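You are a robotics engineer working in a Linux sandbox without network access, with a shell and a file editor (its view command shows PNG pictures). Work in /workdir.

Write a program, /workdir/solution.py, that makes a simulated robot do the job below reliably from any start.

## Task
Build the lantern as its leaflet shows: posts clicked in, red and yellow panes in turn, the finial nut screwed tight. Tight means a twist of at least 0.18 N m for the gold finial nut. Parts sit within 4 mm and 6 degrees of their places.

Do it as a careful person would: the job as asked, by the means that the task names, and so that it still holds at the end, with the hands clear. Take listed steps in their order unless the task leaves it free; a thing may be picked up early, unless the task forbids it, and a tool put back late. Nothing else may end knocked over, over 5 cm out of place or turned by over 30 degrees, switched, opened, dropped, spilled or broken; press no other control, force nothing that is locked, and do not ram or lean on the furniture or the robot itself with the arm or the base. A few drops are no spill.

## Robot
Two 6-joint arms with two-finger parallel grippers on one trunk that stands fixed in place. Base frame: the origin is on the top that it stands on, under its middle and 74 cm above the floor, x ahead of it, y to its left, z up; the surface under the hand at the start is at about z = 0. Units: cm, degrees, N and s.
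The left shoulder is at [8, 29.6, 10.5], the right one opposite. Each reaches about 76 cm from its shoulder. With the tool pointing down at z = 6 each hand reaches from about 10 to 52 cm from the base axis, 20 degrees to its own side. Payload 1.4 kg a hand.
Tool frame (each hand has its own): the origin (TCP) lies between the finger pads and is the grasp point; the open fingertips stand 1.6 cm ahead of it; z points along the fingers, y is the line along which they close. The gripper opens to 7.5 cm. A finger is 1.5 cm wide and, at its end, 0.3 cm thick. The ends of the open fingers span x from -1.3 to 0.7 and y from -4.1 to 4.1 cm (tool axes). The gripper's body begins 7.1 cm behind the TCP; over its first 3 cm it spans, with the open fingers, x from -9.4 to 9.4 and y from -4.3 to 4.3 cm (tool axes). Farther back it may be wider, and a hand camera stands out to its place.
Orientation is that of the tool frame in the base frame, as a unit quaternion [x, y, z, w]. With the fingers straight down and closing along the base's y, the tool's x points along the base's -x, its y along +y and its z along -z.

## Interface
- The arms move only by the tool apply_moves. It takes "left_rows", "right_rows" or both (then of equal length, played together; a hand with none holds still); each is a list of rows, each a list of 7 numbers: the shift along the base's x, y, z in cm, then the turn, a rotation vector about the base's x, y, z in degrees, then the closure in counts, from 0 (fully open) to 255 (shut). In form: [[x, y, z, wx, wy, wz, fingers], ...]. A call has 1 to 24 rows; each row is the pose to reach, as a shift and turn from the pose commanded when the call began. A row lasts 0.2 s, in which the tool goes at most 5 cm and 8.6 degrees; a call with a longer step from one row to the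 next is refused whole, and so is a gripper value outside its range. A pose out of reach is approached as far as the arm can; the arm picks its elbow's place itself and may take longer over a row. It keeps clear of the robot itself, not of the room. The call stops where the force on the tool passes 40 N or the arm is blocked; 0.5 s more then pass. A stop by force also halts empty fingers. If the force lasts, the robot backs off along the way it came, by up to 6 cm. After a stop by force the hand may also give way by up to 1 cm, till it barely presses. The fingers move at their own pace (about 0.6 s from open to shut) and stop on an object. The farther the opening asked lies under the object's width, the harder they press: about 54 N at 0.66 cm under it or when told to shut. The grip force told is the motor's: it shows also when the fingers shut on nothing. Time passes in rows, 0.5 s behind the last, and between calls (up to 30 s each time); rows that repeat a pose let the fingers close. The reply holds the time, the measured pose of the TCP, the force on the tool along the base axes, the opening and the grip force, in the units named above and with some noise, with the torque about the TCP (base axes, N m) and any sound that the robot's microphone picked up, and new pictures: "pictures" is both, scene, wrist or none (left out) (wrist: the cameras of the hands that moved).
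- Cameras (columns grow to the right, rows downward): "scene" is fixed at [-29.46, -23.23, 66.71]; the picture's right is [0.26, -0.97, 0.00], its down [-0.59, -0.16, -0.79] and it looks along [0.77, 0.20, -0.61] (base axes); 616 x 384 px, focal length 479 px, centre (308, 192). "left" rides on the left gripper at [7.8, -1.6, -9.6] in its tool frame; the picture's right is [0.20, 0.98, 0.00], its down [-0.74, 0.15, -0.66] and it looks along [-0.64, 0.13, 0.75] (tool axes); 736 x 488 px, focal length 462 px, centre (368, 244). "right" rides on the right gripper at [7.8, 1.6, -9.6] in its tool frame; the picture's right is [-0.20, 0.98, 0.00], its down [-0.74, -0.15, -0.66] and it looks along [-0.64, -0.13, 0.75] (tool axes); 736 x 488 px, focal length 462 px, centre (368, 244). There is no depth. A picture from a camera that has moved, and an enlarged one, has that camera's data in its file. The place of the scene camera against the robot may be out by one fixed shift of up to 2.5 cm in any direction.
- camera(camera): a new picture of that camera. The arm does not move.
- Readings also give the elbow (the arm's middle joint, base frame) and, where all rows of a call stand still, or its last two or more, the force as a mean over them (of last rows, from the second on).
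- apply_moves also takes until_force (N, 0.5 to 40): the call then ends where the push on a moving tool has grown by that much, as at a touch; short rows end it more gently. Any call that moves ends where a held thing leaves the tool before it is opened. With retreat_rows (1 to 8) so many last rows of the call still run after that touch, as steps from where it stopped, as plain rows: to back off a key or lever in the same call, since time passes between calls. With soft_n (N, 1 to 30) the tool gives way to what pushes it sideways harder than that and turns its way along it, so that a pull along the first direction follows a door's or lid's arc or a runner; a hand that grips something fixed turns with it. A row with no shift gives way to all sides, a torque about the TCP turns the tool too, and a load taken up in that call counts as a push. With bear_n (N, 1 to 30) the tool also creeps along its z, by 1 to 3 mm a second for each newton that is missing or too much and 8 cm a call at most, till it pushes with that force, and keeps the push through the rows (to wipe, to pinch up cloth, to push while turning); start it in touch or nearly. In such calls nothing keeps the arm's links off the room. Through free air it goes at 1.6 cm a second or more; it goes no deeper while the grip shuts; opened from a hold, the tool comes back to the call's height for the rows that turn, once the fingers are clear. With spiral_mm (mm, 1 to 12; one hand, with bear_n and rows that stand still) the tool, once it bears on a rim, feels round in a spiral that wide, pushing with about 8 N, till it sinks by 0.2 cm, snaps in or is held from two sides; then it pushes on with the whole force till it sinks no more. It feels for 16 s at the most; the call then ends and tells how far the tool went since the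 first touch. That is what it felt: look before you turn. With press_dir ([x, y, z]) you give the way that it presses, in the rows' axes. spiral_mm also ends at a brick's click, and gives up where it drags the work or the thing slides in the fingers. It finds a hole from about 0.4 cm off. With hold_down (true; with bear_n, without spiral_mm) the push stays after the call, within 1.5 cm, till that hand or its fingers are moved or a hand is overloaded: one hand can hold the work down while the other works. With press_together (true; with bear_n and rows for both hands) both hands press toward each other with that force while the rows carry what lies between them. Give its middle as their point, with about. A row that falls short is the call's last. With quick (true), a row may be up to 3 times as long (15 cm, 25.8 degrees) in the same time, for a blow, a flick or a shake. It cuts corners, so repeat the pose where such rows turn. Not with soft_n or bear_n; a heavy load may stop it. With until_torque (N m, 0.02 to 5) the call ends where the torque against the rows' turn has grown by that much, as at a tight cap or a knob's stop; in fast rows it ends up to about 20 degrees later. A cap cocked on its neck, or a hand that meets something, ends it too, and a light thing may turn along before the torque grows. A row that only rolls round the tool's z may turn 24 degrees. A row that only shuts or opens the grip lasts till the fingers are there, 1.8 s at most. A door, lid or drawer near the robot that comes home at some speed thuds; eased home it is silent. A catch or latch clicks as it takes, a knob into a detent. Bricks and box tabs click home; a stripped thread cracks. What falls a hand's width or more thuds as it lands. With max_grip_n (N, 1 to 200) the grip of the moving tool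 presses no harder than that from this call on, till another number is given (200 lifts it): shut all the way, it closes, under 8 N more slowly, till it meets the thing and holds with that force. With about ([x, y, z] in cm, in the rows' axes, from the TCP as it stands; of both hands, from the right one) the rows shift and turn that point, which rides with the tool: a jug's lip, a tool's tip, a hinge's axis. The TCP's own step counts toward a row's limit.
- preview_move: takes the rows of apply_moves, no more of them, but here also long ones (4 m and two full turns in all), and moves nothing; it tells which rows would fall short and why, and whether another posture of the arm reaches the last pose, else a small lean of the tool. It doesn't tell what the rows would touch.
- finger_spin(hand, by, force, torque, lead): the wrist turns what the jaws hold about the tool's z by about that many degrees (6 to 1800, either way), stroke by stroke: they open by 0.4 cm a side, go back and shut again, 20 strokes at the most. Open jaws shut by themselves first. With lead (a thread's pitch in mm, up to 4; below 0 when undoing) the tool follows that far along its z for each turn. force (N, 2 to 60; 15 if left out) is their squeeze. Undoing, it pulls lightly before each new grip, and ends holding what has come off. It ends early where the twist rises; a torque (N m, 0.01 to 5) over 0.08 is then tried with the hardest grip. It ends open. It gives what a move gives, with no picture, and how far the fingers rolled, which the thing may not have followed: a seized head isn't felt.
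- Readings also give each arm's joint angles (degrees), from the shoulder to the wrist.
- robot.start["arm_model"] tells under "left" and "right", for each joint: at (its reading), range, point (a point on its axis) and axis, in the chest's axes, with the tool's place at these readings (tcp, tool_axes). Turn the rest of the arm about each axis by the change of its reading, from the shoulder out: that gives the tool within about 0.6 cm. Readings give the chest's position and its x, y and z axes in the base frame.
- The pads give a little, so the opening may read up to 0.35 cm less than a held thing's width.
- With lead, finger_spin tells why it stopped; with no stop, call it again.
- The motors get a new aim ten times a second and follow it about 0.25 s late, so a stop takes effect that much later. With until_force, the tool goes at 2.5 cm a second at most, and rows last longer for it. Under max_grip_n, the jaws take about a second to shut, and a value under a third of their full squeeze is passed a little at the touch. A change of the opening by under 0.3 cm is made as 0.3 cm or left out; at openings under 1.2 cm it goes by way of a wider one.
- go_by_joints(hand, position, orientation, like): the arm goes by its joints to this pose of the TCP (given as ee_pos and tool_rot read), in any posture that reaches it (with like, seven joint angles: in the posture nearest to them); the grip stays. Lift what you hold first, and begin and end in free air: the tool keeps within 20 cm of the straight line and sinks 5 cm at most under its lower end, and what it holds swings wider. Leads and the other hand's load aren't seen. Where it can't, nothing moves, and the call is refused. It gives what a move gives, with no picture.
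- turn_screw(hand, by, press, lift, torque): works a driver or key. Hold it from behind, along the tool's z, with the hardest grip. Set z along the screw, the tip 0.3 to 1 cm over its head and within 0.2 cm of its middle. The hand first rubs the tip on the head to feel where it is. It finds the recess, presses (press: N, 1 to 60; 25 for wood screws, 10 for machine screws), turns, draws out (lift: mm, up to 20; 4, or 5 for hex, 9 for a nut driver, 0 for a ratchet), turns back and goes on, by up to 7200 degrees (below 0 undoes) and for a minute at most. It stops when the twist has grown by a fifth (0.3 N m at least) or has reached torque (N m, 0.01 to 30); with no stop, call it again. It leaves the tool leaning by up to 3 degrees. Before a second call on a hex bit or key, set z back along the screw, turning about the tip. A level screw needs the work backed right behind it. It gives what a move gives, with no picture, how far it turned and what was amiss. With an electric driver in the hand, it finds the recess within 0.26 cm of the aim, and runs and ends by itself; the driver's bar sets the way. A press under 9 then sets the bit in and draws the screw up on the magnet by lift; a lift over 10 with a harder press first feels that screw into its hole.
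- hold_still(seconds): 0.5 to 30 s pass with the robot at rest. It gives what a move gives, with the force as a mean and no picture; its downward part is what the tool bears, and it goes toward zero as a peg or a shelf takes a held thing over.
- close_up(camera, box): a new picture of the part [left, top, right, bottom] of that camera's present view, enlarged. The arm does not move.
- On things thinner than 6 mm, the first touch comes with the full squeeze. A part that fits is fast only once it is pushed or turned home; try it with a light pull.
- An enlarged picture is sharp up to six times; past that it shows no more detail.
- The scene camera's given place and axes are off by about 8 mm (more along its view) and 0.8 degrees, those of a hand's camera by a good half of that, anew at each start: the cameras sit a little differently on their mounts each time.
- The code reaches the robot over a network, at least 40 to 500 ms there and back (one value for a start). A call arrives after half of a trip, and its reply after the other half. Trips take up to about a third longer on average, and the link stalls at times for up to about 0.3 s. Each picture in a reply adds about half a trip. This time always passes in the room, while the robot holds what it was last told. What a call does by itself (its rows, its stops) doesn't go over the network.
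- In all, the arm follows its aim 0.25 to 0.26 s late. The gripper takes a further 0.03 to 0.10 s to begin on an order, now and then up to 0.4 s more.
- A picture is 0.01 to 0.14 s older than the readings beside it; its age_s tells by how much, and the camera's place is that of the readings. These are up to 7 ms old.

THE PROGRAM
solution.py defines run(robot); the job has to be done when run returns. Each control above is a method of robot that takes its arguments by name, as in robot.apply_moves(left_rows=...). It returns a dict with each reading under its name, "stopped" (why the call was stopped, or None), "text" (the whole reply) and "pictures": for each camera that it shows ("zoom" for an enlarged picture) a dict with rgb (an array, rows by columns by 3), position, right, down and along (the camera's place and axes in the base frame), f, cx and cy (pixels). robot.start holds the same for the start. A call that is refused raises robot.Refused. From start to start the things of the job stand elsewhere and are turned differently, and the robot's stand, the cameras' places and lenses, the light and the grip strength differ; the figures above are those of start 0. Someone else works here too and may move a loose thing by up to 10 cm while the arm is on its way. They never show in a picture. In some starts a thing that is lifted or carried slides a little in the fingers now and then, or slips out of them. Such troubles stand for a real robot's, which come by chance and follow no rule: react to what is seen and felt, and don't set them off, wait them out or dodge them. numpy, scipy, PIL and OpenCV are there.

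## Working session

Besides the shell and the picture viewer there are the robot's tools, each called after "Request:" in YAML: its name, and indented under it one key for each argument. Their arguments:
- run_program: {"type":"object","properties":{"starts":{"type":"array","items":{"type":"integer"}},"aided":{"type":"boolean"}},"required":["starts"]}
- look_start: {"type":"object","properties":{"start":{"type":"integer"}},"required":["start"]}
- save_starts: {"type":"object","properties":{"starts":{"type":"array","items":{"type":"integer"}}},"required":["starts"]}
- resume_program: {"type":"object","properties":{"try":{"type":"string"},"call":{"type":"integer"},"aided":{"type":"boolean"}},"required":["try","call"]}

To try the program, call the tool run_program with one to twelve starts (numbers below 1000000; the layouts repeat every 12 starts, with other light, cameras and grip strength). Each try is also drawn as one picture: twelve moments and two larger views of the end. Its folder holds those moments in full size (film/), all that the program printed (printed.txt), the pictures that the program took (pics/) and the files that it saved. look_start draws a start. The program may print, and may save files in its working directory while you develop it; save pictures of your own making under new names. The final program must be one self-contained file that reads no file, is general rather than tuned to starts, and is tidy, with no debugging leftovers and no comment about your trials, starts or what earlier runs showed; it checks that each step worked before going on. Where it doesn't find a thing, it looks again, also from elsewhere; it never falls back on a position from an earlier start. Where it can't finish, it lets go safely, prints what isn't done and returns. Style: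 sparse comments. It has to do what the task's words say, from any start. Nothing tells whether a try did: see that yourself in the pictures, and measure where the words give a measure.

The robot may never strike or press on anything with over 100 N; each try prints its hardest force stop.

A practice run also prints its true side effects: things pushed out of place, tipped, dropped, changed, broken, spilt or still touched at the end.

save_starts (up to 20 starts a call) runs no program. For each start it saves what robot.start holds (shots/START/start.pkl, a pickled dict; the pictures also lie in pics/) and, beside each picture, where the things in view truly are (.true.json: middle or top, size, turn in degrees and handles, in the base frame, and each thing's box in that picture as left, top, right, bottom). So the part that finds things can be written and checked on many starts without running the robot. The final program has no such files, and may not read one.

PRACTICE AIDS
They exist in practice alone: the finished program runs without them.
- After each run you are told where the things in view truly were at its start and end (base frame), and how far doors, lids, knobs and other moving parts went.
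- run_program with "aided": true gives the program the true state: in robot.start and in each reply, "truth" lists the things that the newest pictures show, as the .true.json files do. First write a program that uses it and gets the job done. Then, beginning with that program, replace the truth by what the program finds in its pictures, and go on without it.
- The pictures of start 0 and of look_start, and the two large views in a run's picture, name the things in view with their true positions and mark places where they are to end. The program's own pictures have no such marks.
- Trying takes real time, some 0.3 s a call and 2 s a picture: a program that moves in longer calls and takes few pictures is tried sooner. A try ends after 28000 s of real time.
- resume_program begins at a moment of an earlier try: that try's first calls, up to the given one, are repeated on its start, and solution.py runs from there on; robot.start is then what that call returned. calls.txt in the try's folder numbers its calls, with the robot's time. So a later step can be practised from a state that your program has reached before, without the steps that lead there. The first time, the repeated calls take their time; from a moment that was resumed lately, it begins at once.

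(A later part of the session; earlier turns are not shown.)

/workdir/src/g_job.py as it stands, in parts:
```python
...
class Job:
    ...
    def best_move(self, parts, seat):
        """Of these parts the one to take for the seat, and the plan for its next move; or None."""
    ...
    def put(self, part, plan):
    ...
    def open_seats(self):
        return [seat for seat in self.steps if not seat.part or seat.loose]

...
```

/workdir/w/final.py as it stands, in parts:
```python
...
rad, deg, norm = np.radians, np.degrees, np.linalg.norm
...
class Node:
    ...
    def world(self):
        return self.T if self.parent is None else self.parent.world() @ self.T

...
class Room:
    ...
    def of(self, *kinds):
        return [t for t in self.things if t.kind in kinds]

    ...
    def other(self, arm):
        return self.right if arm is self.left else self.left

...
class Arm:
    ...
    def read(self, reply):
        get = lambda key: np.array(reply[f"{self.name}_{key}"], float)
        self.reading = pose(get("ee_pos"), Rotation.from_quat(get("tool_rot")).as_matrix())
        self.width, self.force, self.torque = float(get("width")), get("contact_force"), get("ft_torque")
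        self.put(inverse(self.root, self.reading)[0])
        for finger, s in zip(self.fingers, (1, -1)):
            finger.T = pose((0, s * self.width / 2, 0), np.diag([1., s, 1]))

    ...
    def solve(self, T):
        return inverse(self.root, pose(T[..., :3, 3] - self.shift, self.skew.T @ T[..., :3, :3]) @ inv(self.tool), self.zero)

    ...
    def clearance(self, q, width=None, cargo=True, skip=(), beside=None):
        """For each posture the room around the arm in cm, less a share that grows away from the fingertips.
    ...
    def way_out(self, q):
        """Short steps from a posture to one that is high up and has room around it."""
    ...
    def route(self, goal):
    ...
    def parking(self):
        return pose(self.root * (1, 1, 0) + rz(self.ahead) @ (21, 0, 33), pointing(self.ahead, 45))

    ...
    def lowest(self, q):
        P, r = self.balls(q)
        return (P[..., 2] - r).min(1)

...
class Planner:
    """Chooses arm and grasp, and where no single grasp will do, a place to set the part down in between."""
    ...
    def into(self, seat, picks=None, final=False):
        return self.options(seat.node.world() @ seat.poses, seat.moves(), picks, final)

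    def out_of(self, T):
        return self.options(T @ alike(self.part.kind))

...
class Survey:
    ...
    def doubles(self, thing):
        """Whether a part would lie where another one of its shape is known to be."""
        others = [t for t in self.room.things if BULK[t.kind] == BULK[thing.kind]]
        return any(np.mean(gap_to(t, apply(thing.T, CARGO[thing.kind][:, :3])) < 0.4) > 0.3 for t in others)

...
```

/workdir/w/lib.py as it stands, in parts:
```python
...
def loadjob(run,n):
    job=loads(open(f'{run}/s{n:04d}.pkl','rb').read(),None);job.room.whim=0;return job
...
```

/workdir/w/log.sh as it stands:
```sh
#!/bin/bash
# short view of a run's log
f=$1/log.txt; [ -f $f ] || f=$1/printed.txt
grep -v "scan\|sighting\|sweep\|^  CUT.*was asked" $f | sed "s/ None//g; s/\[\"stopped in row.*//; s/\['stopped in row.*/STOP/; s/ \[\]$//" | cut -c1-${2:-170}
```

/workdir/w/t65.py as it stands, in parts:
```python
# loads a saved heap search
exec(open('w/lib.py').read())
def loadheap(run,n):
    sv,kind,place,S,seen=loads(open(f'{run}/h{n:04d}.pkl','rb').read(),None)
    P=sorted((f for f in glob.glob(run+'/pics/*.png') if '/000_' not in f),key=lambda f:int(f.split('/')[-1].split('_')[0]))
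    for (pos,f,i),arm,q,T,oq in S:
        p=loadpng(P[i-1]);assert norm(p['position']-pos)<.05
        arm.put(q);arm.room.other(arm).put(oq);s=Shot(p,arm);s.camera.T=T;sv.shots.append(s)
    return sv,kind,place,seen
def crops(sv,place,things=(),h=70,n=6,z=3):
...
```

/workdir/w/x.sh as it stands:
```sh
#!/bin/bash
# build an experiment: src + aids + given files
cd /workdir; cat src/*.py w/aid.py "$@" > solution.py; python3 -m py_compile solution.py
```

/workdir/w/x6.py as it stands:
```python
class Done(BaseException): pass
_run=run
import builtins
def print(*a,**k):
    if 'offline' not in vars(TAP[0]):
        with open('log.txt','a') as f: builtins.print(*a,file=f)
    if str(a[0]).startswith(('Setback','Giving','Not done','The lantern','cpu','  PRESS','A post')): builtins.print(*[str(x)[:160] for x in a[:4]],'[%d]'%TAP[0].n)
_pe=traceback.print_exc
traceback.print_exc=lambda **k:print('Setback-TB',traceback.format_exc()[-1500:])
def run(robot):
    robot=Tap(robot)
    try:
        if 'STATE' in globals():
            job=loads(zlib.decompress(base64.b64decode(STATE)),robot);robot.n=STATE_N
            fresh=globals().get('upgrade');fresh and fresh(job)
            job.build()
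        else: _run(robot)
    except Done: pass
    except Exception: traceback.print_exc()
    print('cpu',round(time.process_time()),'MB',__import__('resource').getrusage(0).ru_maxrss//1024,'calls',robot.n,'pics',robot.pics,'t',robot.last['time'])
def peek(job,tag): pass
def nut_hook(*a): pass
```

View /tmp/m.png

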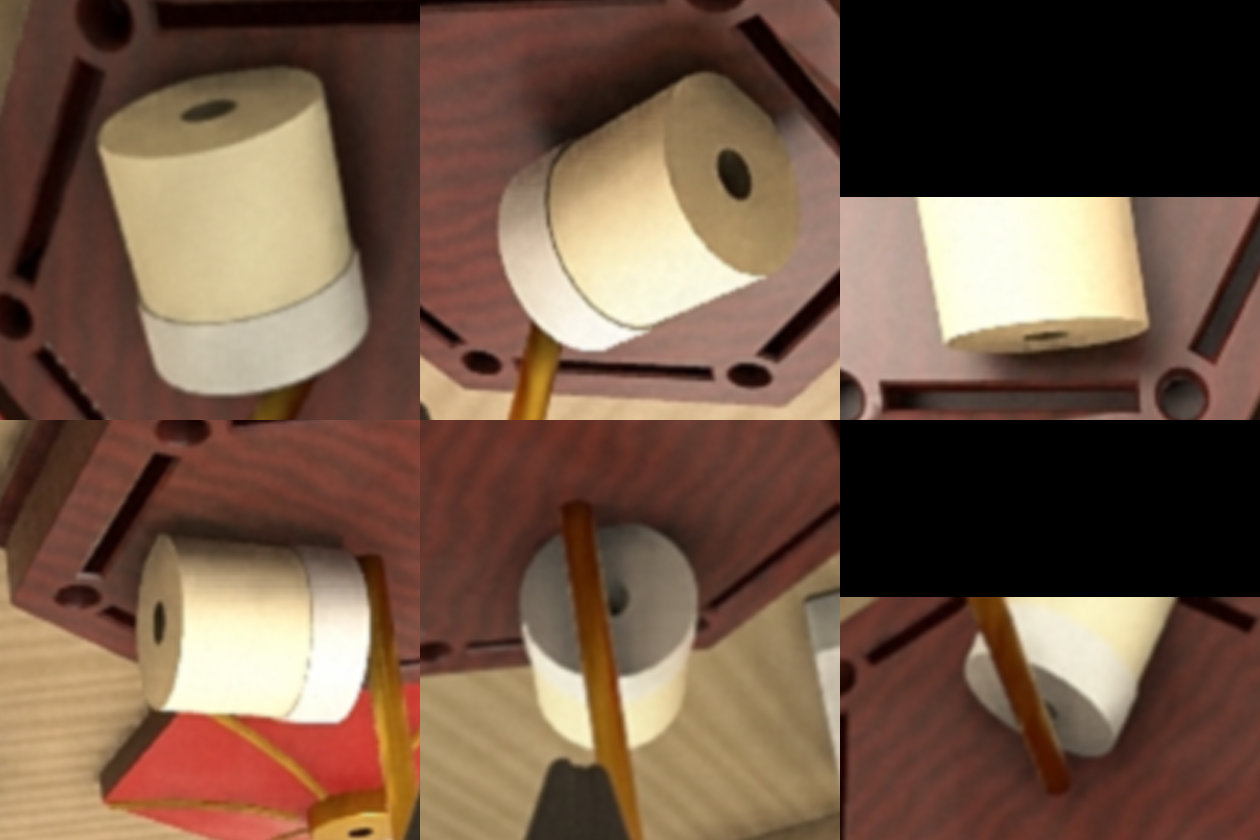

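```bash
cd /workdir
timeout 550 python3 w/t33.py 1 2>&1 | tail -8 | cut -c1-200; w/x.sh w/x6.py
```

```text
  watch 519 12.3 [[12. 17. 25.]] [-38. -11. 113.  67. -57.   1.]
NUT DETOUR [42.  2.  0.] 5.3 left lean 37.0 34.0
NUT DETOUR [42.  2.  0.] 7.0 left lean 39.0 34.0
NUT  [ 19.8 -12.8  14. ] 9.1 right lean 25.0 25.0
  watch 543 12.9 [[17. 18. 20.]] [-38. -17. 114.  52. -38.  20.]
  strokes -65 65 [ 19.8 -12.8  13.8]
The nut's twist is 0.50 N m.
cpu 38 calls 340 t 662
```

Request:
run_program:
  starts: [217,218,219,225,227,216,222,221]

```text
start 217: the program ran to its end; ended at 1377 s after 855 calls; force stops 0; side effects: none; picture: runs/037_start217/film.png
truly, at the start (base frame, cm): lantern base middle [19.8, -12.8, 7.2], turned 66.0 degrees; red lantern pane middle [28.9, -31.3, 5.1], turned -103.0 degrees; yellow lantern pane middle [26.9, -39.6, 5.1], turned -103.0 degrees; red lantern pane middle [34.2, -41.4, 5.1], turned -103.0 degrees; yellow lantern pane middle [36.2, -33.0, 5.1], turned -103.0 degrees; red lantern pane middle [43.5, -34.7, 5.1], turned -103.0 degrees; yellow lantern pane middle [41.5, -43.1, 5.1], turned -103.0 degrees; ring light middle [44.8, 6.5, 2.2], turned -24.0 degrees; lantern roof middle [47.3, -14.6, 1.9], turned -97.0 degrees; lantern post middle [18.2, 20.0, 5.3], turned -82.0 degrees; lantern post middle [19.2, 13.1, 5.3], turned -82.0 degrees; lantern post middle [26.1, 14.0, 5.3], turned -82.0 degrees; lantern post middle [33.0, 15.0, 5.3], turned -82.0 degrees; gold finial nut middle [14.4, 3.2, 1.3], turned 147.0 degrees; short gold divider middle [41.0, 29.9, 1.8], turned 0.0 degrees; short gold divider middle [41.0, 33.4, 1.8], turned 0.0 degrees
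truly, at the end (base frame, cm): lantern base middle [19.7, -13.2, 7.2], turned 63.0 degrees; red lantern pane middle [14.2, -10.3, 5.7], turned -117.0 degrees; yellow lantern pane middle [19.4, -7.0, 5.7], turned -177.0 degrees; lantern roof middle [19.7, -13.1, 11.6], turned -56.0 degrees; lantern post middle [15.8, -7.2, 5.9], turned -164.0 degrees; lantern post middle [23.0, -6.8, 5.9], turned -87.0 degrees; lantern post middle [12.5, -13.6, 5.9], turned 163.0 degrees; gold finial nut middle [19.7, -13.2, 15.3], turned 91.0 degrees; fork carton middle [26.0, 29.4, 2.8], turned -90.0 degrees; short gold divider middle [26.0, 33.4, 1.8], turned 0.0 degrees; long gold divider middle [33.5, 36.9, 1.8], turned 0.0 degrees; divider holder middle [33.5, 32.7, 0.7], turned -90.0 degrees; short gold divider middle [41.0, 29.9, 1.8], turned 0.0 degrees; pane holder middle [35.2, -37.2, 1.0], turned -103.0 degrees; post holder middle [25.6, 17.5, 1.0], turned -82.0 degrees; short gold divider middle [41.0, 33.4, 1.8], turned 0.0 degrees
The lantern is built. [855]
cpu 73 MB 243 [855]

start 218: the program ran to its end; ended at 1385 s after 868 calls; force stops 0; side effects: none; picture: runs/037_start218/film.png
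truly, at the start (base frame, cm): lantern base middle [20.2, -7.9, 7.2], turned -54.0 degrees; red lantern pane middle [25.9, -26.9, 5.1], turned -97.0 degrees; yellow lantern pane middle [24.8, -35.5, 5.1], turned -97.0 degrees; red lantern pane middle [32.3, -36.4, 5.1], turned -97.0 degrees; yellow lantern pane middle [33.3, -27.8, 5.1], turned -97.0 degrees; red lantern pane middle [40.8, -28.7, 5.1], turned -97.0 degrees; yellow lantern pane middle [39.7, -37.3, 5.1], turned -97.0 degrees; ring light middle [19.0, 13.1, 2.2], turned 45.0 degrees; lantern roof middle [42.7, -7.0, 1.9], turned -86.0 degrees; lantern post middle [29.5, 26.8, 5.3], turned -100.0 degrees; lantern post middle [28.3, 19.9, 5.3], turned -100.0 degrees; lantern post middle [36.4, 25.6, 5.3], turned -100.0 degrees; lantern post middle [35.2, 18.7, 5.3], turned -100.0 degrees; lantern post middle [43.3, 24.4, 5.3], turned -100.0 degrees; lantern post middle [42.1, 17.5, 5.3], turned -100.0 degrees; gold finial nut middle [4.4, 12.1, 1.3], turned -74.0 degrees
truly, at the end (base frame, cm): lantern base middle [19.8, -8.1, 7.2], turned -54.0 degrees; red lantern pane middle [14.1, -5.5, 5.7], turned 65.0 degrees; yellow lantern pane middle [19.2, -1.9, 5.7], turned -174.0 degrees; lantern roof middle [19.7, -8.1, 11.6], turned -55.0 degrees; lantern post middle [15.6, -2.3, 5.9], turned 145.0 degrees; lantern post middle [12.6, -8.8, 5.9], turned -176.0 degrees; lantern post middle [22.8, -1.6, 5.9], turned -133.0 degrees; gold finial nut middle [19.8, -8.1, 15.3], turned 65.0 degrees; fork carton middle [21.0, 34.4, 2.8], turned -90.0 degrees; pane holder middle [32.8, -32.1, 1.0], turned -97.0 degrees; short gold divider middle [21.0, 38.4, 1.8], turned 0.0 degrees; short gold divider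 middle [36.0, 34.9, 1.8], turned 0.0 degrees; divider holder middle [28.5, 37.7, 0.7], turned -90.0 degrees; long gold divider middle [28.5, 41.9, 1.8], turned 0.0 degrees; short gold divider middle [36.0, 38.4, 1.8], turned 0.0 degrees; post holder middle [35.8, 22.1, 1.0], turned -100.0 degrees
Setback: the nut lies otherwise than planned [660]
The lantern is built. [868]
cpu 113 MB 249 [868]

start 219: the program ran to its end; ended at 1173 s after 823 calls; force stops 0; side effects: none; picture: runs/037_start219/film.png
truly, at the start (base frame, cm): lantern base middle [27.0, -8.0, 7.2], turned -124.0 degrees; red lantern pane middle [34.3, -26.3, 5.1], turned -93.0 degrees; yellow lantern pane middle [33.9, -34.9, 5.1], turned -93.0 degrees; red lantern pane middle [41.4, -35.3, 5.1], turned -93.0 degrees; yellow lantern pane middle [41.8, -26.7, 5.1], turned -93.0 degrees; red lantern pane middle [49.2, -27.0, 5.1], turned -93.0 degrees; yellow lantern pane middle [48.8, -35.6, 5.1], turned -93.0 degrees; ring light middle [51.3, 6.1, 2.2], turned 27.0 degrees; lantern roof middle [53.0, -11.0, 1.9], turned -90.0 degrees; lantern post middle [23.5, 23.6, 5.3], turned -85.0 degrees; lantern post middle [24.1, 16.7, 5.3], turned -85.0 degrees; lantern post middle [30.5, 24.2, 5.3], turned -85.0 degrees; lantern post middle [31.1, 17.2, 5.3], turned -85.0 degrees; lantern post middle [37.5, 24.8, 5.3], turned -85.0 degrees; lantern post middle [38.0, 17.8, 5.3], turned -85.0 degrees; gold finial nut middle [49.2, 13.9, 1.3], turned 10.0 degrees
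truly, at the end (base frame, cm): lantern base middle [27.3, -7.7, 7.2], turned -127.0 degrees; red lantern pane middle [22.3, -4.0, 5.7], turned 53.0 degrees; lantern roof middle [27.4, -7.7, 11.6], turned -67.0 degrees; gold finial nut middle [27.3, -7.7, 15.3], turned 4.0 degrees; fork carton middle [31.0, 34.4, 2.8], turned -90.0 degrees; post holder middle [30.8, 20.7, 1.0], turned -85.0 degrees; pane holder middle [41.6, -31.0, 1.0], turned -93.0 degrees; divider holder middle [38.5, 37.7, 0.7], turned -90.0 degrees
The lantern is built. [823]
cpu 82 MB 242 [823]

start 225: the program ran to its end; ended at 1186 s after 723 calls; force stops 0; side effects: none; picture: runs/037_start225/film.png
truly, at the start (base frame, cm): lantern base middle [20.9, -9.4, 7.2], turned -140.0 degrees; red lantern pane middle [23.7, -27.6, 5.1], turned -95.0 degrees; yellow lantern pane middle [23.0, -36.2, 5.1], turned -95.0 degrees; red lantern pane middle [30.5, -36.8, 5.1], turned -95.0 degrees; yellow lantern pane middle [31.2, -28.2, 5.1], turned -95.0 degrees; red lantern pane middle [38.6, -28.8, 5.1], turned -95.0 degrees; yellow lantern pane middle [37.9, -37.4, 5.1], turned -95.0 degrees; ring light middle [14.3, 9.7, 2.2], turned -109.0 degrees; lantern roof middle [46.7, -11.1, 1.9], turned -95.0 degrees; lantern post middle [26.5, 18.5, 5.3], turned -104.0 degrees; lantern post middle [33.3, 16.8, 5.3], turned -104.0 degrees; lantern post middle [41.8, 22.0, 5.3], turned -104.0 degrees; lantern post middle [40.1, 15.2, 5.3], turned -104.0 degrees; gold finial nut middle [51.4, 4.1, 1.3], turned -100.0 degrees; short gold divider middle [41.0, 34.9, 1.8], turned 0.0 degrees; short gold divider middle [41.0, 38.4, 1.8], turned 0.0 degrees
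truly, at the end (base frame, cm): lantern base middle [20.9, -9.0, 7.2], turned -141.0 degrees; red lantern pane middle [14.8, -10.0, 5.7], turned -81.0 degrees; yellow lantern pane middle [17.0, -4.1, 5.7], turned 39.0 degrees; red lantern pane middle [23.1, -3.2, 5.7], turned 159.0 degrees; lantern roof middle [20.9, -9.1, 11.6], turned -81.0 degrees; lantern post middle [15.3, -13.5, 5.9], turned 165.0 degrees; lantern post middle [14.1, -6.4, 5.9], turned 178.0 degrees; lantern post middle [26.5, -4.4, 5.9], turned -170.0 degrees; lantern post middle [19.7, -1.9, 5.9], turned -123.0 degrees; gold finial nut middle [20.9, -9.0, 15.3], turned -169.0 degrees; fork carton middle [26.0, 34.4, 2.8], turned -90.0 degrees; pane holder middle [30.8, -32.5, 1.0], turned -95.0 degrees; short gold divider middle [26.0, 38.4, 1.8], turned 0.0 degrees; post holder middle [34.2, 20.2, 1.0], turned -104.0 degrees; divider holder middle [33.5, 37.7, 0.7], turned -90.0 degrees; long gold divider middle [33.5, 41.9, 1.8], turned 0.0 degrees
Setback: the ring is not seen where it was [52]
The lantern is built. [723]
cpu 62 MB 245 [723]

start 227: the program ran to its end; ended at 1126 s after 805 calls; force stops 0; side effects: none; picture: runs/037_start227/film.png
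truly, at the start (base frame, cm): lantern base middle [36.0, -7.0, 7.2], turned -14.0 degrees; red lantern pane middle [52.5, -5.3, 5.1], turned -3.0 degrees; yellow lantern pane middle [61.1, -5.8, 5.1], turned -3.0 degrees; red lantern pane middle [61.5, 1.7, 5.1], turned -3.0 degrees; yellow lantern pane middle [52.9, 2.2, 5.1], turned -3.0 degrees; red lantern pane middle [53.4, 9.7, 5.1], turned -3.0 degrees; yellow lantern pane middle [61.9, 9.2, 5.1], turned -3.0 degrees; ring light middle [3.1, 14.7, 2.2], turned 36.0 degrees; lantern roof middle [34.2, 16.7, 1.9], turned -1.0 degrees; lantern post middle [13.0, 0.5, 5.3], turned 4.0 degrees; lantern post middle [20.0, 0.9, 5.3], turned 4.0 degrees; lantern post middle [12.5, 7.5, 5.3], turned 4.0 degrees; lantern post middle [19.5, 7.9, 5.3], turned 4.0 degrees; lantern post middle [12.0, 14.5, 5.3], turned 4.0 degrees; lantern post middle [19.0, 14.9, 5.3], turned 4.0 degrees; gold finial nut middle [16.2, -10.0, 1.3], turned 152.0 degrees
truly, at the end (base frame, cm): lantern base middle [35.9, -6.9, 7.2], turned -14.0 degrees; red lantern pane middle [31.5, -2.6, 5.7], turned 46.0 degrees; red lantern pane middle [34.5, -13.0, 5.7], turned -14.0 degrees; yellow lantern pane middle [30.0, -8.6, 5.7], turned -74.0 degrees; lantern roof middle [36.1, -7.0, 11.6], turned -14.0 degrees; lantern post middle [29.0, -5.2, 5.9], turned 57.0 degrees; lantern post middle [34.0, 0.0, 5.9], turned -33.0 degrees; lantern post middle [37.9, -13.9, 5.9], turned -76.0 degrees; lantern post middle [30.9, -12.1, 5.9], turned -33.0 degrees; gold finial nut middle [35.9, -6.9, 15.3], turned 36.0 degrees; lantern leaflet middle [36.0, 37.1, 13.3], turned 0.0 degrees; post holder middle [16.0, 7.7, 1.0], turned 4.0 degrees
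The lantern is built. [805]
cpu 63 MB 263 [805]

start 216: the program ran to its end; ended at 829 s after 581 calls; force stops 0; side effects: none; picture: runs/037_start216/film.png
truly, at the start (base frame, cm): lantern base middle [36.1, -14.3, 7.2], turned 63.0 degrees; red lantern pane middle [54.3, -3.2, 5.1], turned 3.0 degrees; yellow lantern pane middle [62.9, -2.8, 5.1], turned 3.0 degrees; red lantern pane middle [62.5, 4.7, 5.1], turned 3.0 degrees; yellow lantern pane middle [53.9, 4.2, 5.1], turned 3.0 degrees; red lantern pane middle [53.6, 11.7, 5.1], turned 3.0 degrees; yellow lantern pane middle [62.2, 12.2, 5.1], turned 3.0 degrees; lantern roof middle [35.4, 17.9, 1.9], turned 0.0 degrees; lantern post middle [10.4, -12.5, 5.3], turned 1.0 degrees; lantern post middle [17.4, -12.4, 5.3], turned 1.0 degrees; lantern post middle [10.3, -5.5, 5.3], turned 1.0 degrees; lantern post middle [17.3, -5.4, 5.3], turned 1.0 degrees; lantern post middle [10.2, 1.5, 5.3], turned 1.0 degrees; lantern post middle [17.2, 1.6, 5.3], turned 1.0 degrees; gold finial nut middle [33.0, 5.2, 1.3], turned -111.0 degrees; lantern leaflet middle [36.0, 37.1, 13.3], turned 0.0 degrees
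truly, at the end (base frame, cm): lantern base middle [30.0, -21.7, 7.2], turned 59.0 degrees; red lantern pane middle [30.0, -28.0, 5.7], turned -1.0 degrees; yellow lantern pane middle [62.9, -2.8, 5.1], turned 3.0 degrees; red lantern pane middle [35.5, -18.7, 5.7], turned -61.0 degrees; yellow lantern pane middle [30.1, -15.5, 5.7], turned -1.0 degrees; red lantern pane middle [24.7, -18.5, 5.7], turned -121.0 degrees; yellow lantern pane middle [24.4, -24.9, 5.7], turned -61.0 degrees; ring light middle [30.1, -21.7, 4.8], turned 154.0 degrees; lantern roof middle [35.4, 17.9, 1.9], turned 0.0 degrees; lantern post middle [22.8, -21.6, 5.9], turned 0.0 degrees; lantern post middle [26.5, -15.4, 5.9], turned 0.0 degrees; lantern post middle [26.4, -27.9, 5.9], turned -31.0 degrees; lantern post middle [33.7, -15.5, 5.9], turned -42.0 degrees; lantern post middle [33.6, -28.0, 5.9], turned -50.0 degrees; lantern post middle [37.2, -21.8, 5.9], turned -60.0 degrees; gold finial nut middle [33.0, 5.2, 1.3], turned -111.0 degrees
Setback: no way to grasp the yellow and bring it in [581]
Setback: no clear way for the right arm [581]
Setback: no clear way for the right arm [581]
Setback: no clear way for the right arm [581]
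Setback: no clear way for the right arm [581]
Setback: no clear way for the right arm [581]
Setback: no clear way for the right arm [581]
Setback: no clear way for the right arm [581]
Setback: no clear way for the right arm [581]
Setback: no clear way for the right arm [581]
Setback: no clear way for the right arm [581]
Setback: no clear way for the right arm [581]
Setback: no clear way for the right arm [581]
Setback: no clear way for the right arm [581]
Setback: no clear way for the right arm [581]
Setback: no clear way for the right arm [581]
Setback: no clear way for the right arm [581]
Setback: no clear way for the right arm [581]
Setback: no clear way for the right arm [581]
Setback: no clear way for the right arm [581]
Setback: no clear way for the right arm [581]
Setback: no clear way for the right arm [581]
Setback: no clear way for the right arm [581]
Setback: no clear way for the right arm [581]
Giving up: too many setbacks [581]
Setback: no clear way for the right arm [581]
Setback: no clear way for the right arm [581]
Setback: no clear way for the right arm [581]
Not done: yellow, roof, nut [581]
cpu 104 MB 250 [581]

start 222: the program ran to its end; ended at 1176 s after 702 calls; force stops 0; side effects: none; picture: runs/037_start222/film.png
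truly, at the start (base frame, cm): lantern base middle [23.6, -12.6, 7.2], turned 23.0 degrees; red lantern pane middle [25.8, -32.8, 5.1], turned -89.0 degrees; yellow lantern pane middle [26.0, -41.4, 5.1], turned -89.0 degrees; red lantern pane middle [33.5, -41.2, 5.1], turned -89.0 degrees; yellow lantern pane middle [33.3, -32.6, 5.1], turned -89.0 degrees; red lantern pane middle [40.8, -32.4, 5.1], turned -89.0 degrees; yellow lantern pane middle [41.0, -41.0, 5.1], turned -89.0 degrees; ring light middle [51.6, -31.9, 2.2], turned -72.0 degrees; lantern roof middle [46.9, -13.1, 1.9], turned -94.0 degrees; lantern post middle [17.0, 21.3, 5.3], turned -99.0 degrees; lantern post middle [15.9, 14.4, 5.3], turned -99.0 degrees; lantern post middle [23.9, 20.3, 5.3], turned -99.0 degrees; lantern post middle [22.9, 13.3, 5.3], turned -99.0 degrees; lantern post middle [30.9, 19.2, 5.3], turned -99.0 degrees; lantern post middle [29.8, 12.3, 5.3], turned -99.0 degrees; gold finial nut middle [54.1, 9.7, 1.3], turned -113.0 degrees
truly, at the end (base frame, cm): lantern base middle [23.1, -12.8, 7.2], turned 22.0 degrees; yellow lantern pane middle [20.8, -7.0, 5.7], turned 22.0 degrees; red lantern pane middle [16.9, -11.9, 5.7], turned 81.0 degrees; lantern roof middle [23.2, -12.7, 11.6], turned -98.0 degrees; lantern post middle [16.4, -15.4, 5.9], turned -167.0 degrees; lantern post middle [24.1, -5.6, 5.9], turned -109.0 degrees; lantern post middle [17.4, -8.3, 5.9], turned -175.0 degrees; gold finial nut middle [23.1, -12.8, 15.3], turned 158.0 degrees; fork carton middle [26.0, 29.4, 2.8], turned -90.0 degrees; short gold divider middle [26.0, 33.4, 1.8], turned 0.0 degrees; long gold divider middle [33.5, 36.9, 1.8], turned 0.0 degrees; divider holder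 middle [33.5, 32.7, 0.7], turned -90.0 degrees; pane holder middle [33.4, -36.9, 1.0], turned -89.0 degrees; short gold divider middle [41.0, 29.9, 1.8], turned 0.0 degrees; short gold divider middle [41.0, 33.4, 1.8], turned 0.0 degrees; post holder middle [23.4, 16.8, 1.0], turned -99.0 degrees
The lantern is built. [702]
cpu 54 MB 263 [702]

start 221: the program ran to its end; ended at 1278 s after 788 calls; force stops 0; side effects: none; picture: runs/037_start221/film.png
truly, at the start (base frame, cm): lantern base middle [27.8, -14.5, 7.2], turned -59.0 degrees; red lantern pane middle [29.5, -32.2, 5.1], turned -96.0 degrees; yellow lantern pane middle [28.6, -40.7, 5.1], turned -96.0 degrees; red lantern pane middle [36.1, -41.5, 5.1], turned -96.0 degrees; yellow lantern pane middle [37.0, -32.9, 5.1], turned -96.0 degrees; red lantern pane middle [44.4, -33.7, 5.1], turned -96.0 degrees; yellow lantern pane middle [43.6, -42.3, 5.1], turned -96.0 degrees; ring light middle [44.5, 0.5, 2.2], turned 145.0 degrees; lantern roof middle [50.3, -14.6, 1.9], turned -95.0 degrees; lantern post middle [31.9, 20.8, 5.3], turned -94.0 degrees; lantern post middle [31.4, 13.9, 5.3], turned -94.0 degrees; lantern post middle [38.8, 20.3, 5.3], turned -94.0 degrees; lantern post middle [38.3, 13.4, 5.3], turned -94.0 degrees; lantern post middle [45.8, 19.8, 5.3], turned -94.0 degrees; lantern post middle [45.3, 12.9, 5.3], turned -94.0 degrees; gold finial nut middle [51.6, 6.2, 1.3], turned 145.0 degrees
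truly, at the end (base frame, cm): lantern base middle [27.3, -14.7, 7.2], turned -61.0 degrees; lantern roof middle [27.3, -14.7, 11.6], turned -116.0 degrees; gold finial nut middle [27.3, -14.7, 15.3], turned 172.0 degrees; fork carton middle [31.0, 29.4, 2.8], turned -90.0 degrees; short gold divider middle [31.0, 33.4, 1.8], turned 0.0 degrees; pane holder middle [36.5, -37.2, 1.0], turned -96.0 degrees; long gold divider middle [38.5, 36.9, 1.8], turned 0.0 degrees; divider holder middle [38.5, 32.7, 0.7], turned -90.0 degrees; short gold divider middle [46.0, 29.9, 1.8], turned 0.0 degrees; post holder middle [38.6, 16.9, 1.0], turned -94.0 degrees; short gold divider middle [46.0, 33.4, 1.8], turned 0.0 degrees
Setback: the nut slipped out of the fingers [568]
The lantern is built. [788]
cpu 76 MB 250 [788]
```

```bash
cd /workdir; w/log.sh runs/037_start216 200 | grep -n "^RED\|^YELLOW\|^POST\|^RING\|Setback\|CHECKP\|review\|FOUND" | head -50; w/log.sh runs/037_start216 220 | grep -B22 -m1 "Setback: no way" 
```

```text
4:CHECKPOINT 80 t=185
5:RING  [ 30.6 -21.8   2.6] 9.1 right lean 25.0 25.0
27:CHECKPOINT 127 t=246
28:POST  [ 37.8 -21.9   1.4] 13.2 right lean 10.0 10.0
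43:CHECKPOINT 164 t=296
44:POST  [ 34.3 -15.6   1.4] 13.2 right lean 10.0 10.0
57:CHECKPOINT 195 t=335
58:POST  [ 27.  -15.5   1.4] 13.1 right lean 10.0 10.0
71:CHECKPOINT 228 t=373
72:POST  [ 23.4 -21.8   1.4] 12.9 right lean 11.0 10.0
84:CHECKPOINT 256 t=406
85:POST  [ 26.9 -28.1   1.4] 12.9 right lean 10.0 10.0
98:CHECKPOINT 288 t=446
99:POST  [ 34.1 -28.1   1.4] 11.2 right lean 5.0 5.0
112:CHECKPOINT 319 t=489
113:RED  [ 25.2 -18.7   1.1] 8.4 left lean 40.0 40.0
127:CHECKPOINT 361 t=541
128:RED  [ 30.5 -28.1   1.1] 7.9 right lean 40.0 40.0
141:CHECKPOINT 395 t=586
142:RED DETOUR [54.3 11.5  0.5] 5.0 left lean 55.0 55.0
154:CHECKPOINT 432 t=632
155:RED  [ 36.1 -18.7   1.1] 9.4 left lean 40.0 40.0
168:CHECKPOINT 471 t=677
169:YELLOW  [ 25.2 -24.8   1.1] 8.4 left lean 45.0 45.0
185:CHECKPOINT 520 t=757
186:YELLOW  [ 30.7 -15.4   1.1] 7.3 left lean 50.0 50.0
206:CHECKPOINT 581 t=828
207:Setback: no way to grasp the yellow and bring it in
208:Setback: no clear way for the right arm
209:Setback: no clear way for the right arm
210:Setback: no clear way for the right arm
211:Setback: no clear way for the right arm
212:Setback: no clear way for the right arm
213:Setback: no clear way for the right arm
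214:Setback: no clear way for the right arm
215:Setback: no clear way for the right arm
216:Setback: no clear way for the right arm
217:Setback: no clear way for the right arm
218:Setback: no clear way for the right arm
219:Setback: no clear way for the right arm
220:Setback: no clear way for the right arm
221:Setback: no clear way for the right arm
222:Setback: no clear way for the right arm
223:Setback: no clear way for the right arm
224:Setback: no clear way for the right arm
225:Setback: no clear way for the right arm
226:Setback: no clear way for the right arm
227:Setback: no clear way for the right arm
228:Setback: no clear way for the right arm
229:Setback: no clear way for the right arm
CHECKPOINT 520 t=757
YELLOW  [ 30.7 -15.4   1.1] 7.3 left lean 50.0 50.0
  [526] glance pane rack: 1.00:40 all 1.00:107 palm(5.7,0.9) pane rack(0.4,0.3)
  [528] fix pane rack: 1.00:68 all 0.98:180 palm(5.6,0.9) pane rack(0.4,0.2)
  [531] fix pane rack: 1.00:83 all 1.00:239 palm(0.8,0.1) pane rack(0.2,0.1)
  [535] closed left lag [ 1.  -1.6 -3.2] F [ 4.  -3.3  2.3] tq [ 0.    0.08 -0.03] w 0.31
  watch 193 7.5 [[28.  3. 44.]] [ 40.   1.  71.  62.  -1. 111.]
  [541] fix base: 0.92:51/0.99:88 all 0.94:285 | 1.00:26/0.00:1 all 0.94:45 palm(4.2,0.7) palm(2.2,0.2) yellow(4.8,2.2) base(0.4,0.1)
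  [548] fix base: 0.97:70/1.00:18 all 0.98:249 | 0.92:66/0.91:22 all 0.89:164 palm(2.2,0.2) palm(0.6,0.2) yellow(1.6,0.8) base(0.8,0.0)
  miss [0.34 1.1 ]
  [552] fix base: 0.98:73/1.00:21 all 0.98:274 | 0.95:83/1.00:18 all 0.89:178 palm(1.6,0.2) palm(0.7,0.1) yellow(4.0,0.8) base(0.7,0.2)
  miss [0.3  1.01]
  [560] lower 0.7 at [0.09 0.11 1.39] left lag [2.1 1.4 9.4] F [-1.4 -3.   8.3] tq [0.11 0.42 0.  ] w 0.31
  [565] fix base: 0.97:74/0.96:22 all 0.96:272 | 0.97:76/1.00:17 all 0.93:165 palm(2.0,0.1) palm(0.6,0.1) yellow(0.6,0.3) base(0.8,0.1)
  miss [0.18 0.56]
  [568] fix base: 0.98:73/0.95:21 all 0.97:288 | 0.96:78/1.00:20 all 0.92:174 palm(0.5,0.2) palm(0.1,0.0) yellow(0.1,0.2) base(0.1,0.1)
  miss [0.1  0.25]
  [576] lower 0.7 at [0.13 0.1  0.99] left lag [0.3 0.6 2.5] F [ 0.6 -3.2  1. ] tq [ 0.06  0.02 -0.02] w 0.31
  [577] lower -0.1 at [0.04 0.05 0.03] left lag [0.7 0.9 3.4] F [ 0.6 -6.6  4.4] tq [ 0.07  0.29 -0.02] w 0.31
  [581] fix base: 0.98:60 all 0.90:284 | 0.83:109 all 0.83:283 palm(1.4,0.3) palm(1.5,0.3) base(0.4,0.1)
  confirm yellow [ 0.96 43.36] 0.06 1.3
CHECKPOINT 581 t=828
Setback: no way to grasp the yellow and bring it in
```

View /workdir/runs/037_start216/film.png

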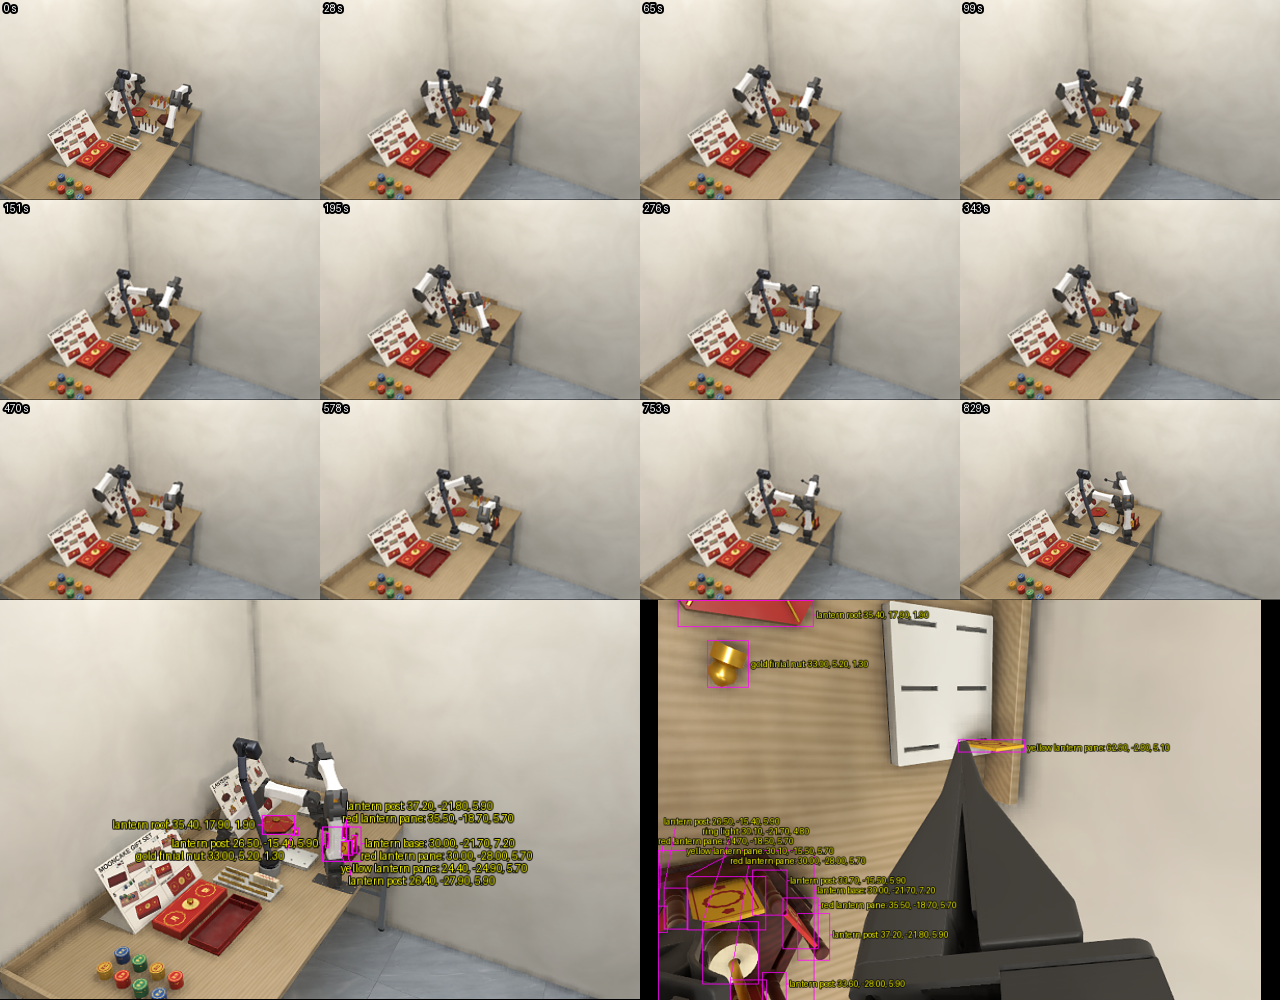

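```bash
cd /workdir; cat > w/t66.py <<'EOF'
exec(open('w/lib.py').read())
job=loadjob('runs/037_start216',581);room=job.room
for a in room.arms:
    print(a.name,deg(a.q).round(),a.hand.place,'clear',a.clearance(a.q[None]),'alone',a.clearance(a.q[None],beside=[]),a.width)
    g=a.solve(a.parking())[0];print('  park goal',a.clearance(g[None]),a.clearance(g[None],beside=[]))
    w=a.way_out(a.q);print('  way out',len(w),a.clearance(w).round(1),a.lowest(w).round())
seat=job.open_seats()[0];p=[p for p in room.of('yellow') if p not in [s.part for s in job.steps]][0]
print(seat.node.place,p.place,room.sides)
pl=Planner(room,p)
for whim in (0,1):
    room.whim=whim
    picks=pl.out_of(p.world());print('picks',[(a.name[0],pl.holds.index(h),int(np.isfinite(s).sum()),round(s.max(),1)) for (a,h),(s,_) in picks.items()])
    end=pl.into(seat,final=True);print('end',[(a.name[0],pl.holds.index(h),int(np.isfinite(s).sum()),round(s.max(),1)) for (a,h),(s,_) in end.items()])
    t0=time.time();m=job.best_move([p],seat);print(m and (m[1].score,m[1].seat.node.place),time.time()-t0)
EOF
python3 w/t66.py
```

```text
left [-77.  42.  53.  68.  50. -69.] [ 27.42 -15.74  12.32] clear [1.08] alone [1.08] 2.41
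  park goal [2.57] [2.57]
  way out 25 [1.1 2.  1.9 2.1 1.9 2.2 1.6 2.  2.5 2.5 2.4 2.9 2.9 2.8 3.  3.  2.9 2.7 2.7 3.  3.1 2.9 3.  2.9 2.8] [10. 12. 13. 14. 15. 15. 16. 16. 15. 15. 16. 16. 15. 16. 16. 16. 16. 16. 16. 16. 16. 16. 16. 16. 16.]
right [ 40.   1.  71.  63.  -1. 110.] [35.66 -0.2  34.43] clear [2.24] alone [3.9] 0.0
  park goal [1.13] [2.63]
  way out 2 [2.2 3. ] [20. 20.]
[ 36.   -24.94   1.1 ] [63.41 -3.04  0.45] (-43.3, 45.0)
picks [('l', 0, 14, 5.8), ('l', 1, 0, -inf), ('r', 0, 33, 6.2), ('r', 1, 0, -inf)]
end [('l', 0, 0, -inf), ('l', 1, 0, -inf), ('r', 0, 42, 5.5), ('r', 1, 0, -inf)]
None 1.0535824298858643
picks [('l', 0, 14, 5.8), ('l', 1, 0, -inf), ('r', 0, 33, 6.2), ('r', 1, 0, -inf)]
end [('l', 0, 0, -inf), ('l', 1, 0, -inf), ('r', 0, 50, 5.5), ('r', 1, 0, -inf)]
None 1.063816785812378
```

```bash
cd /workdir; cat > w/t67.py <<'EOF'
exec(open('w/lib.py').read())
job=loadjob('runs/037_start216',581);room=job.room
for a in room.arms:
    g=a.solve(a.parking())[0];q=a.q+np.linspace(0,1,15)[:,None]*(g-a.q)
    print(a.name,deg(g).round(),'\n ',a.clearance(q).round(1),'\n ',a.clearance(q,beside=[]).round(1))
    for k in range(3):
        t0=time.time()
        try: p=a.route(g);print('  ok',len(p),time.time()-t0)
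        except Trouble as e: print('  ',e,time.time()-t0)
    o=room.other(a);oq=o.q;o.put(o.solve(o.parking())[0])
    try: p=a.route(g);print('  alone ok',len(p))
    except Trouble as e: print('  alone',e)
    o.put(oq)
EOF
python3 w/t67.py; head -30 w/t43.py | cut -c1-220
```

```text
left [-12. -26.  80.  81.   1.   0.] 
  [ 1.1  2.3 -0.9 -4.  -7.3 -7.5 -6.3 -3.5 -1.2  1.9  3.8  3.6  3.4  3.   2.6] 
  [1.1 3.  3.  3.1 3.2 3.3 3.6 3.8 3.9 3.9 3.8 3.6 3.4 3.  2.6]
   no clear way for the left arm 1.0749752521514893
   no clear way for the left arm 0.8245611190795898
   no clear way for the left arm 0.9769275188446045
  alone ok 4
right [  1. -26.  82.  80.  -1.   3.] 
  [ 2.2  2.9  3.5  3.9  3.7  2.   0.  -1.9 -3.3 -3.5 -2.5 -1.9 -1.7 -0.6  1.1] 
  [3.9 3.9 3.9 3.9 3.8 3.8 3.7 3.6 3.5 3.4 3.3 3.1 3.  2.8 2.6]
   no clear way for the right arm 1.4451043605804443
   no clear way for the right arm 1.4065525531768799
   no clear way for the right arm 1.3753228187561035
  alone ok 2
# dry run: a post or pane lies on the table
import sys
__name__='x';exec(open('w/t33.py').read())
rng=np.random.default_rng(0)
for s in map(int,sys.argv[1:]):
  for kind in ('post','red'):
    job=setup(s);room=job.room;part=room.of(kind)[0];room.unseat(part);part.attach(None)
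    for p in room.of(kind)[1:]: room.things.remove(p);room.unseat(p)
    spots_=Planner(room,part).free_spots(6);spot=spots_[rng.integers(len(spots_))];a=rng.uniform(0,360)
    part.T=pose(spot,rz(a))@LYING[kind];job.steps=[[x for x in job.steps if x.kind==kind][0]]
    print('== layout',s,kind,spot,round(a));t0=time.time()
    try: job.advance(job.steps[0]);job.advance(job.steps[0]);job.steps[0].part or job.advance(job.steps[0])
    except Exception as e: print('FAIL',e)
    print('cpu',round(time.time()-t0),flush=True)
```

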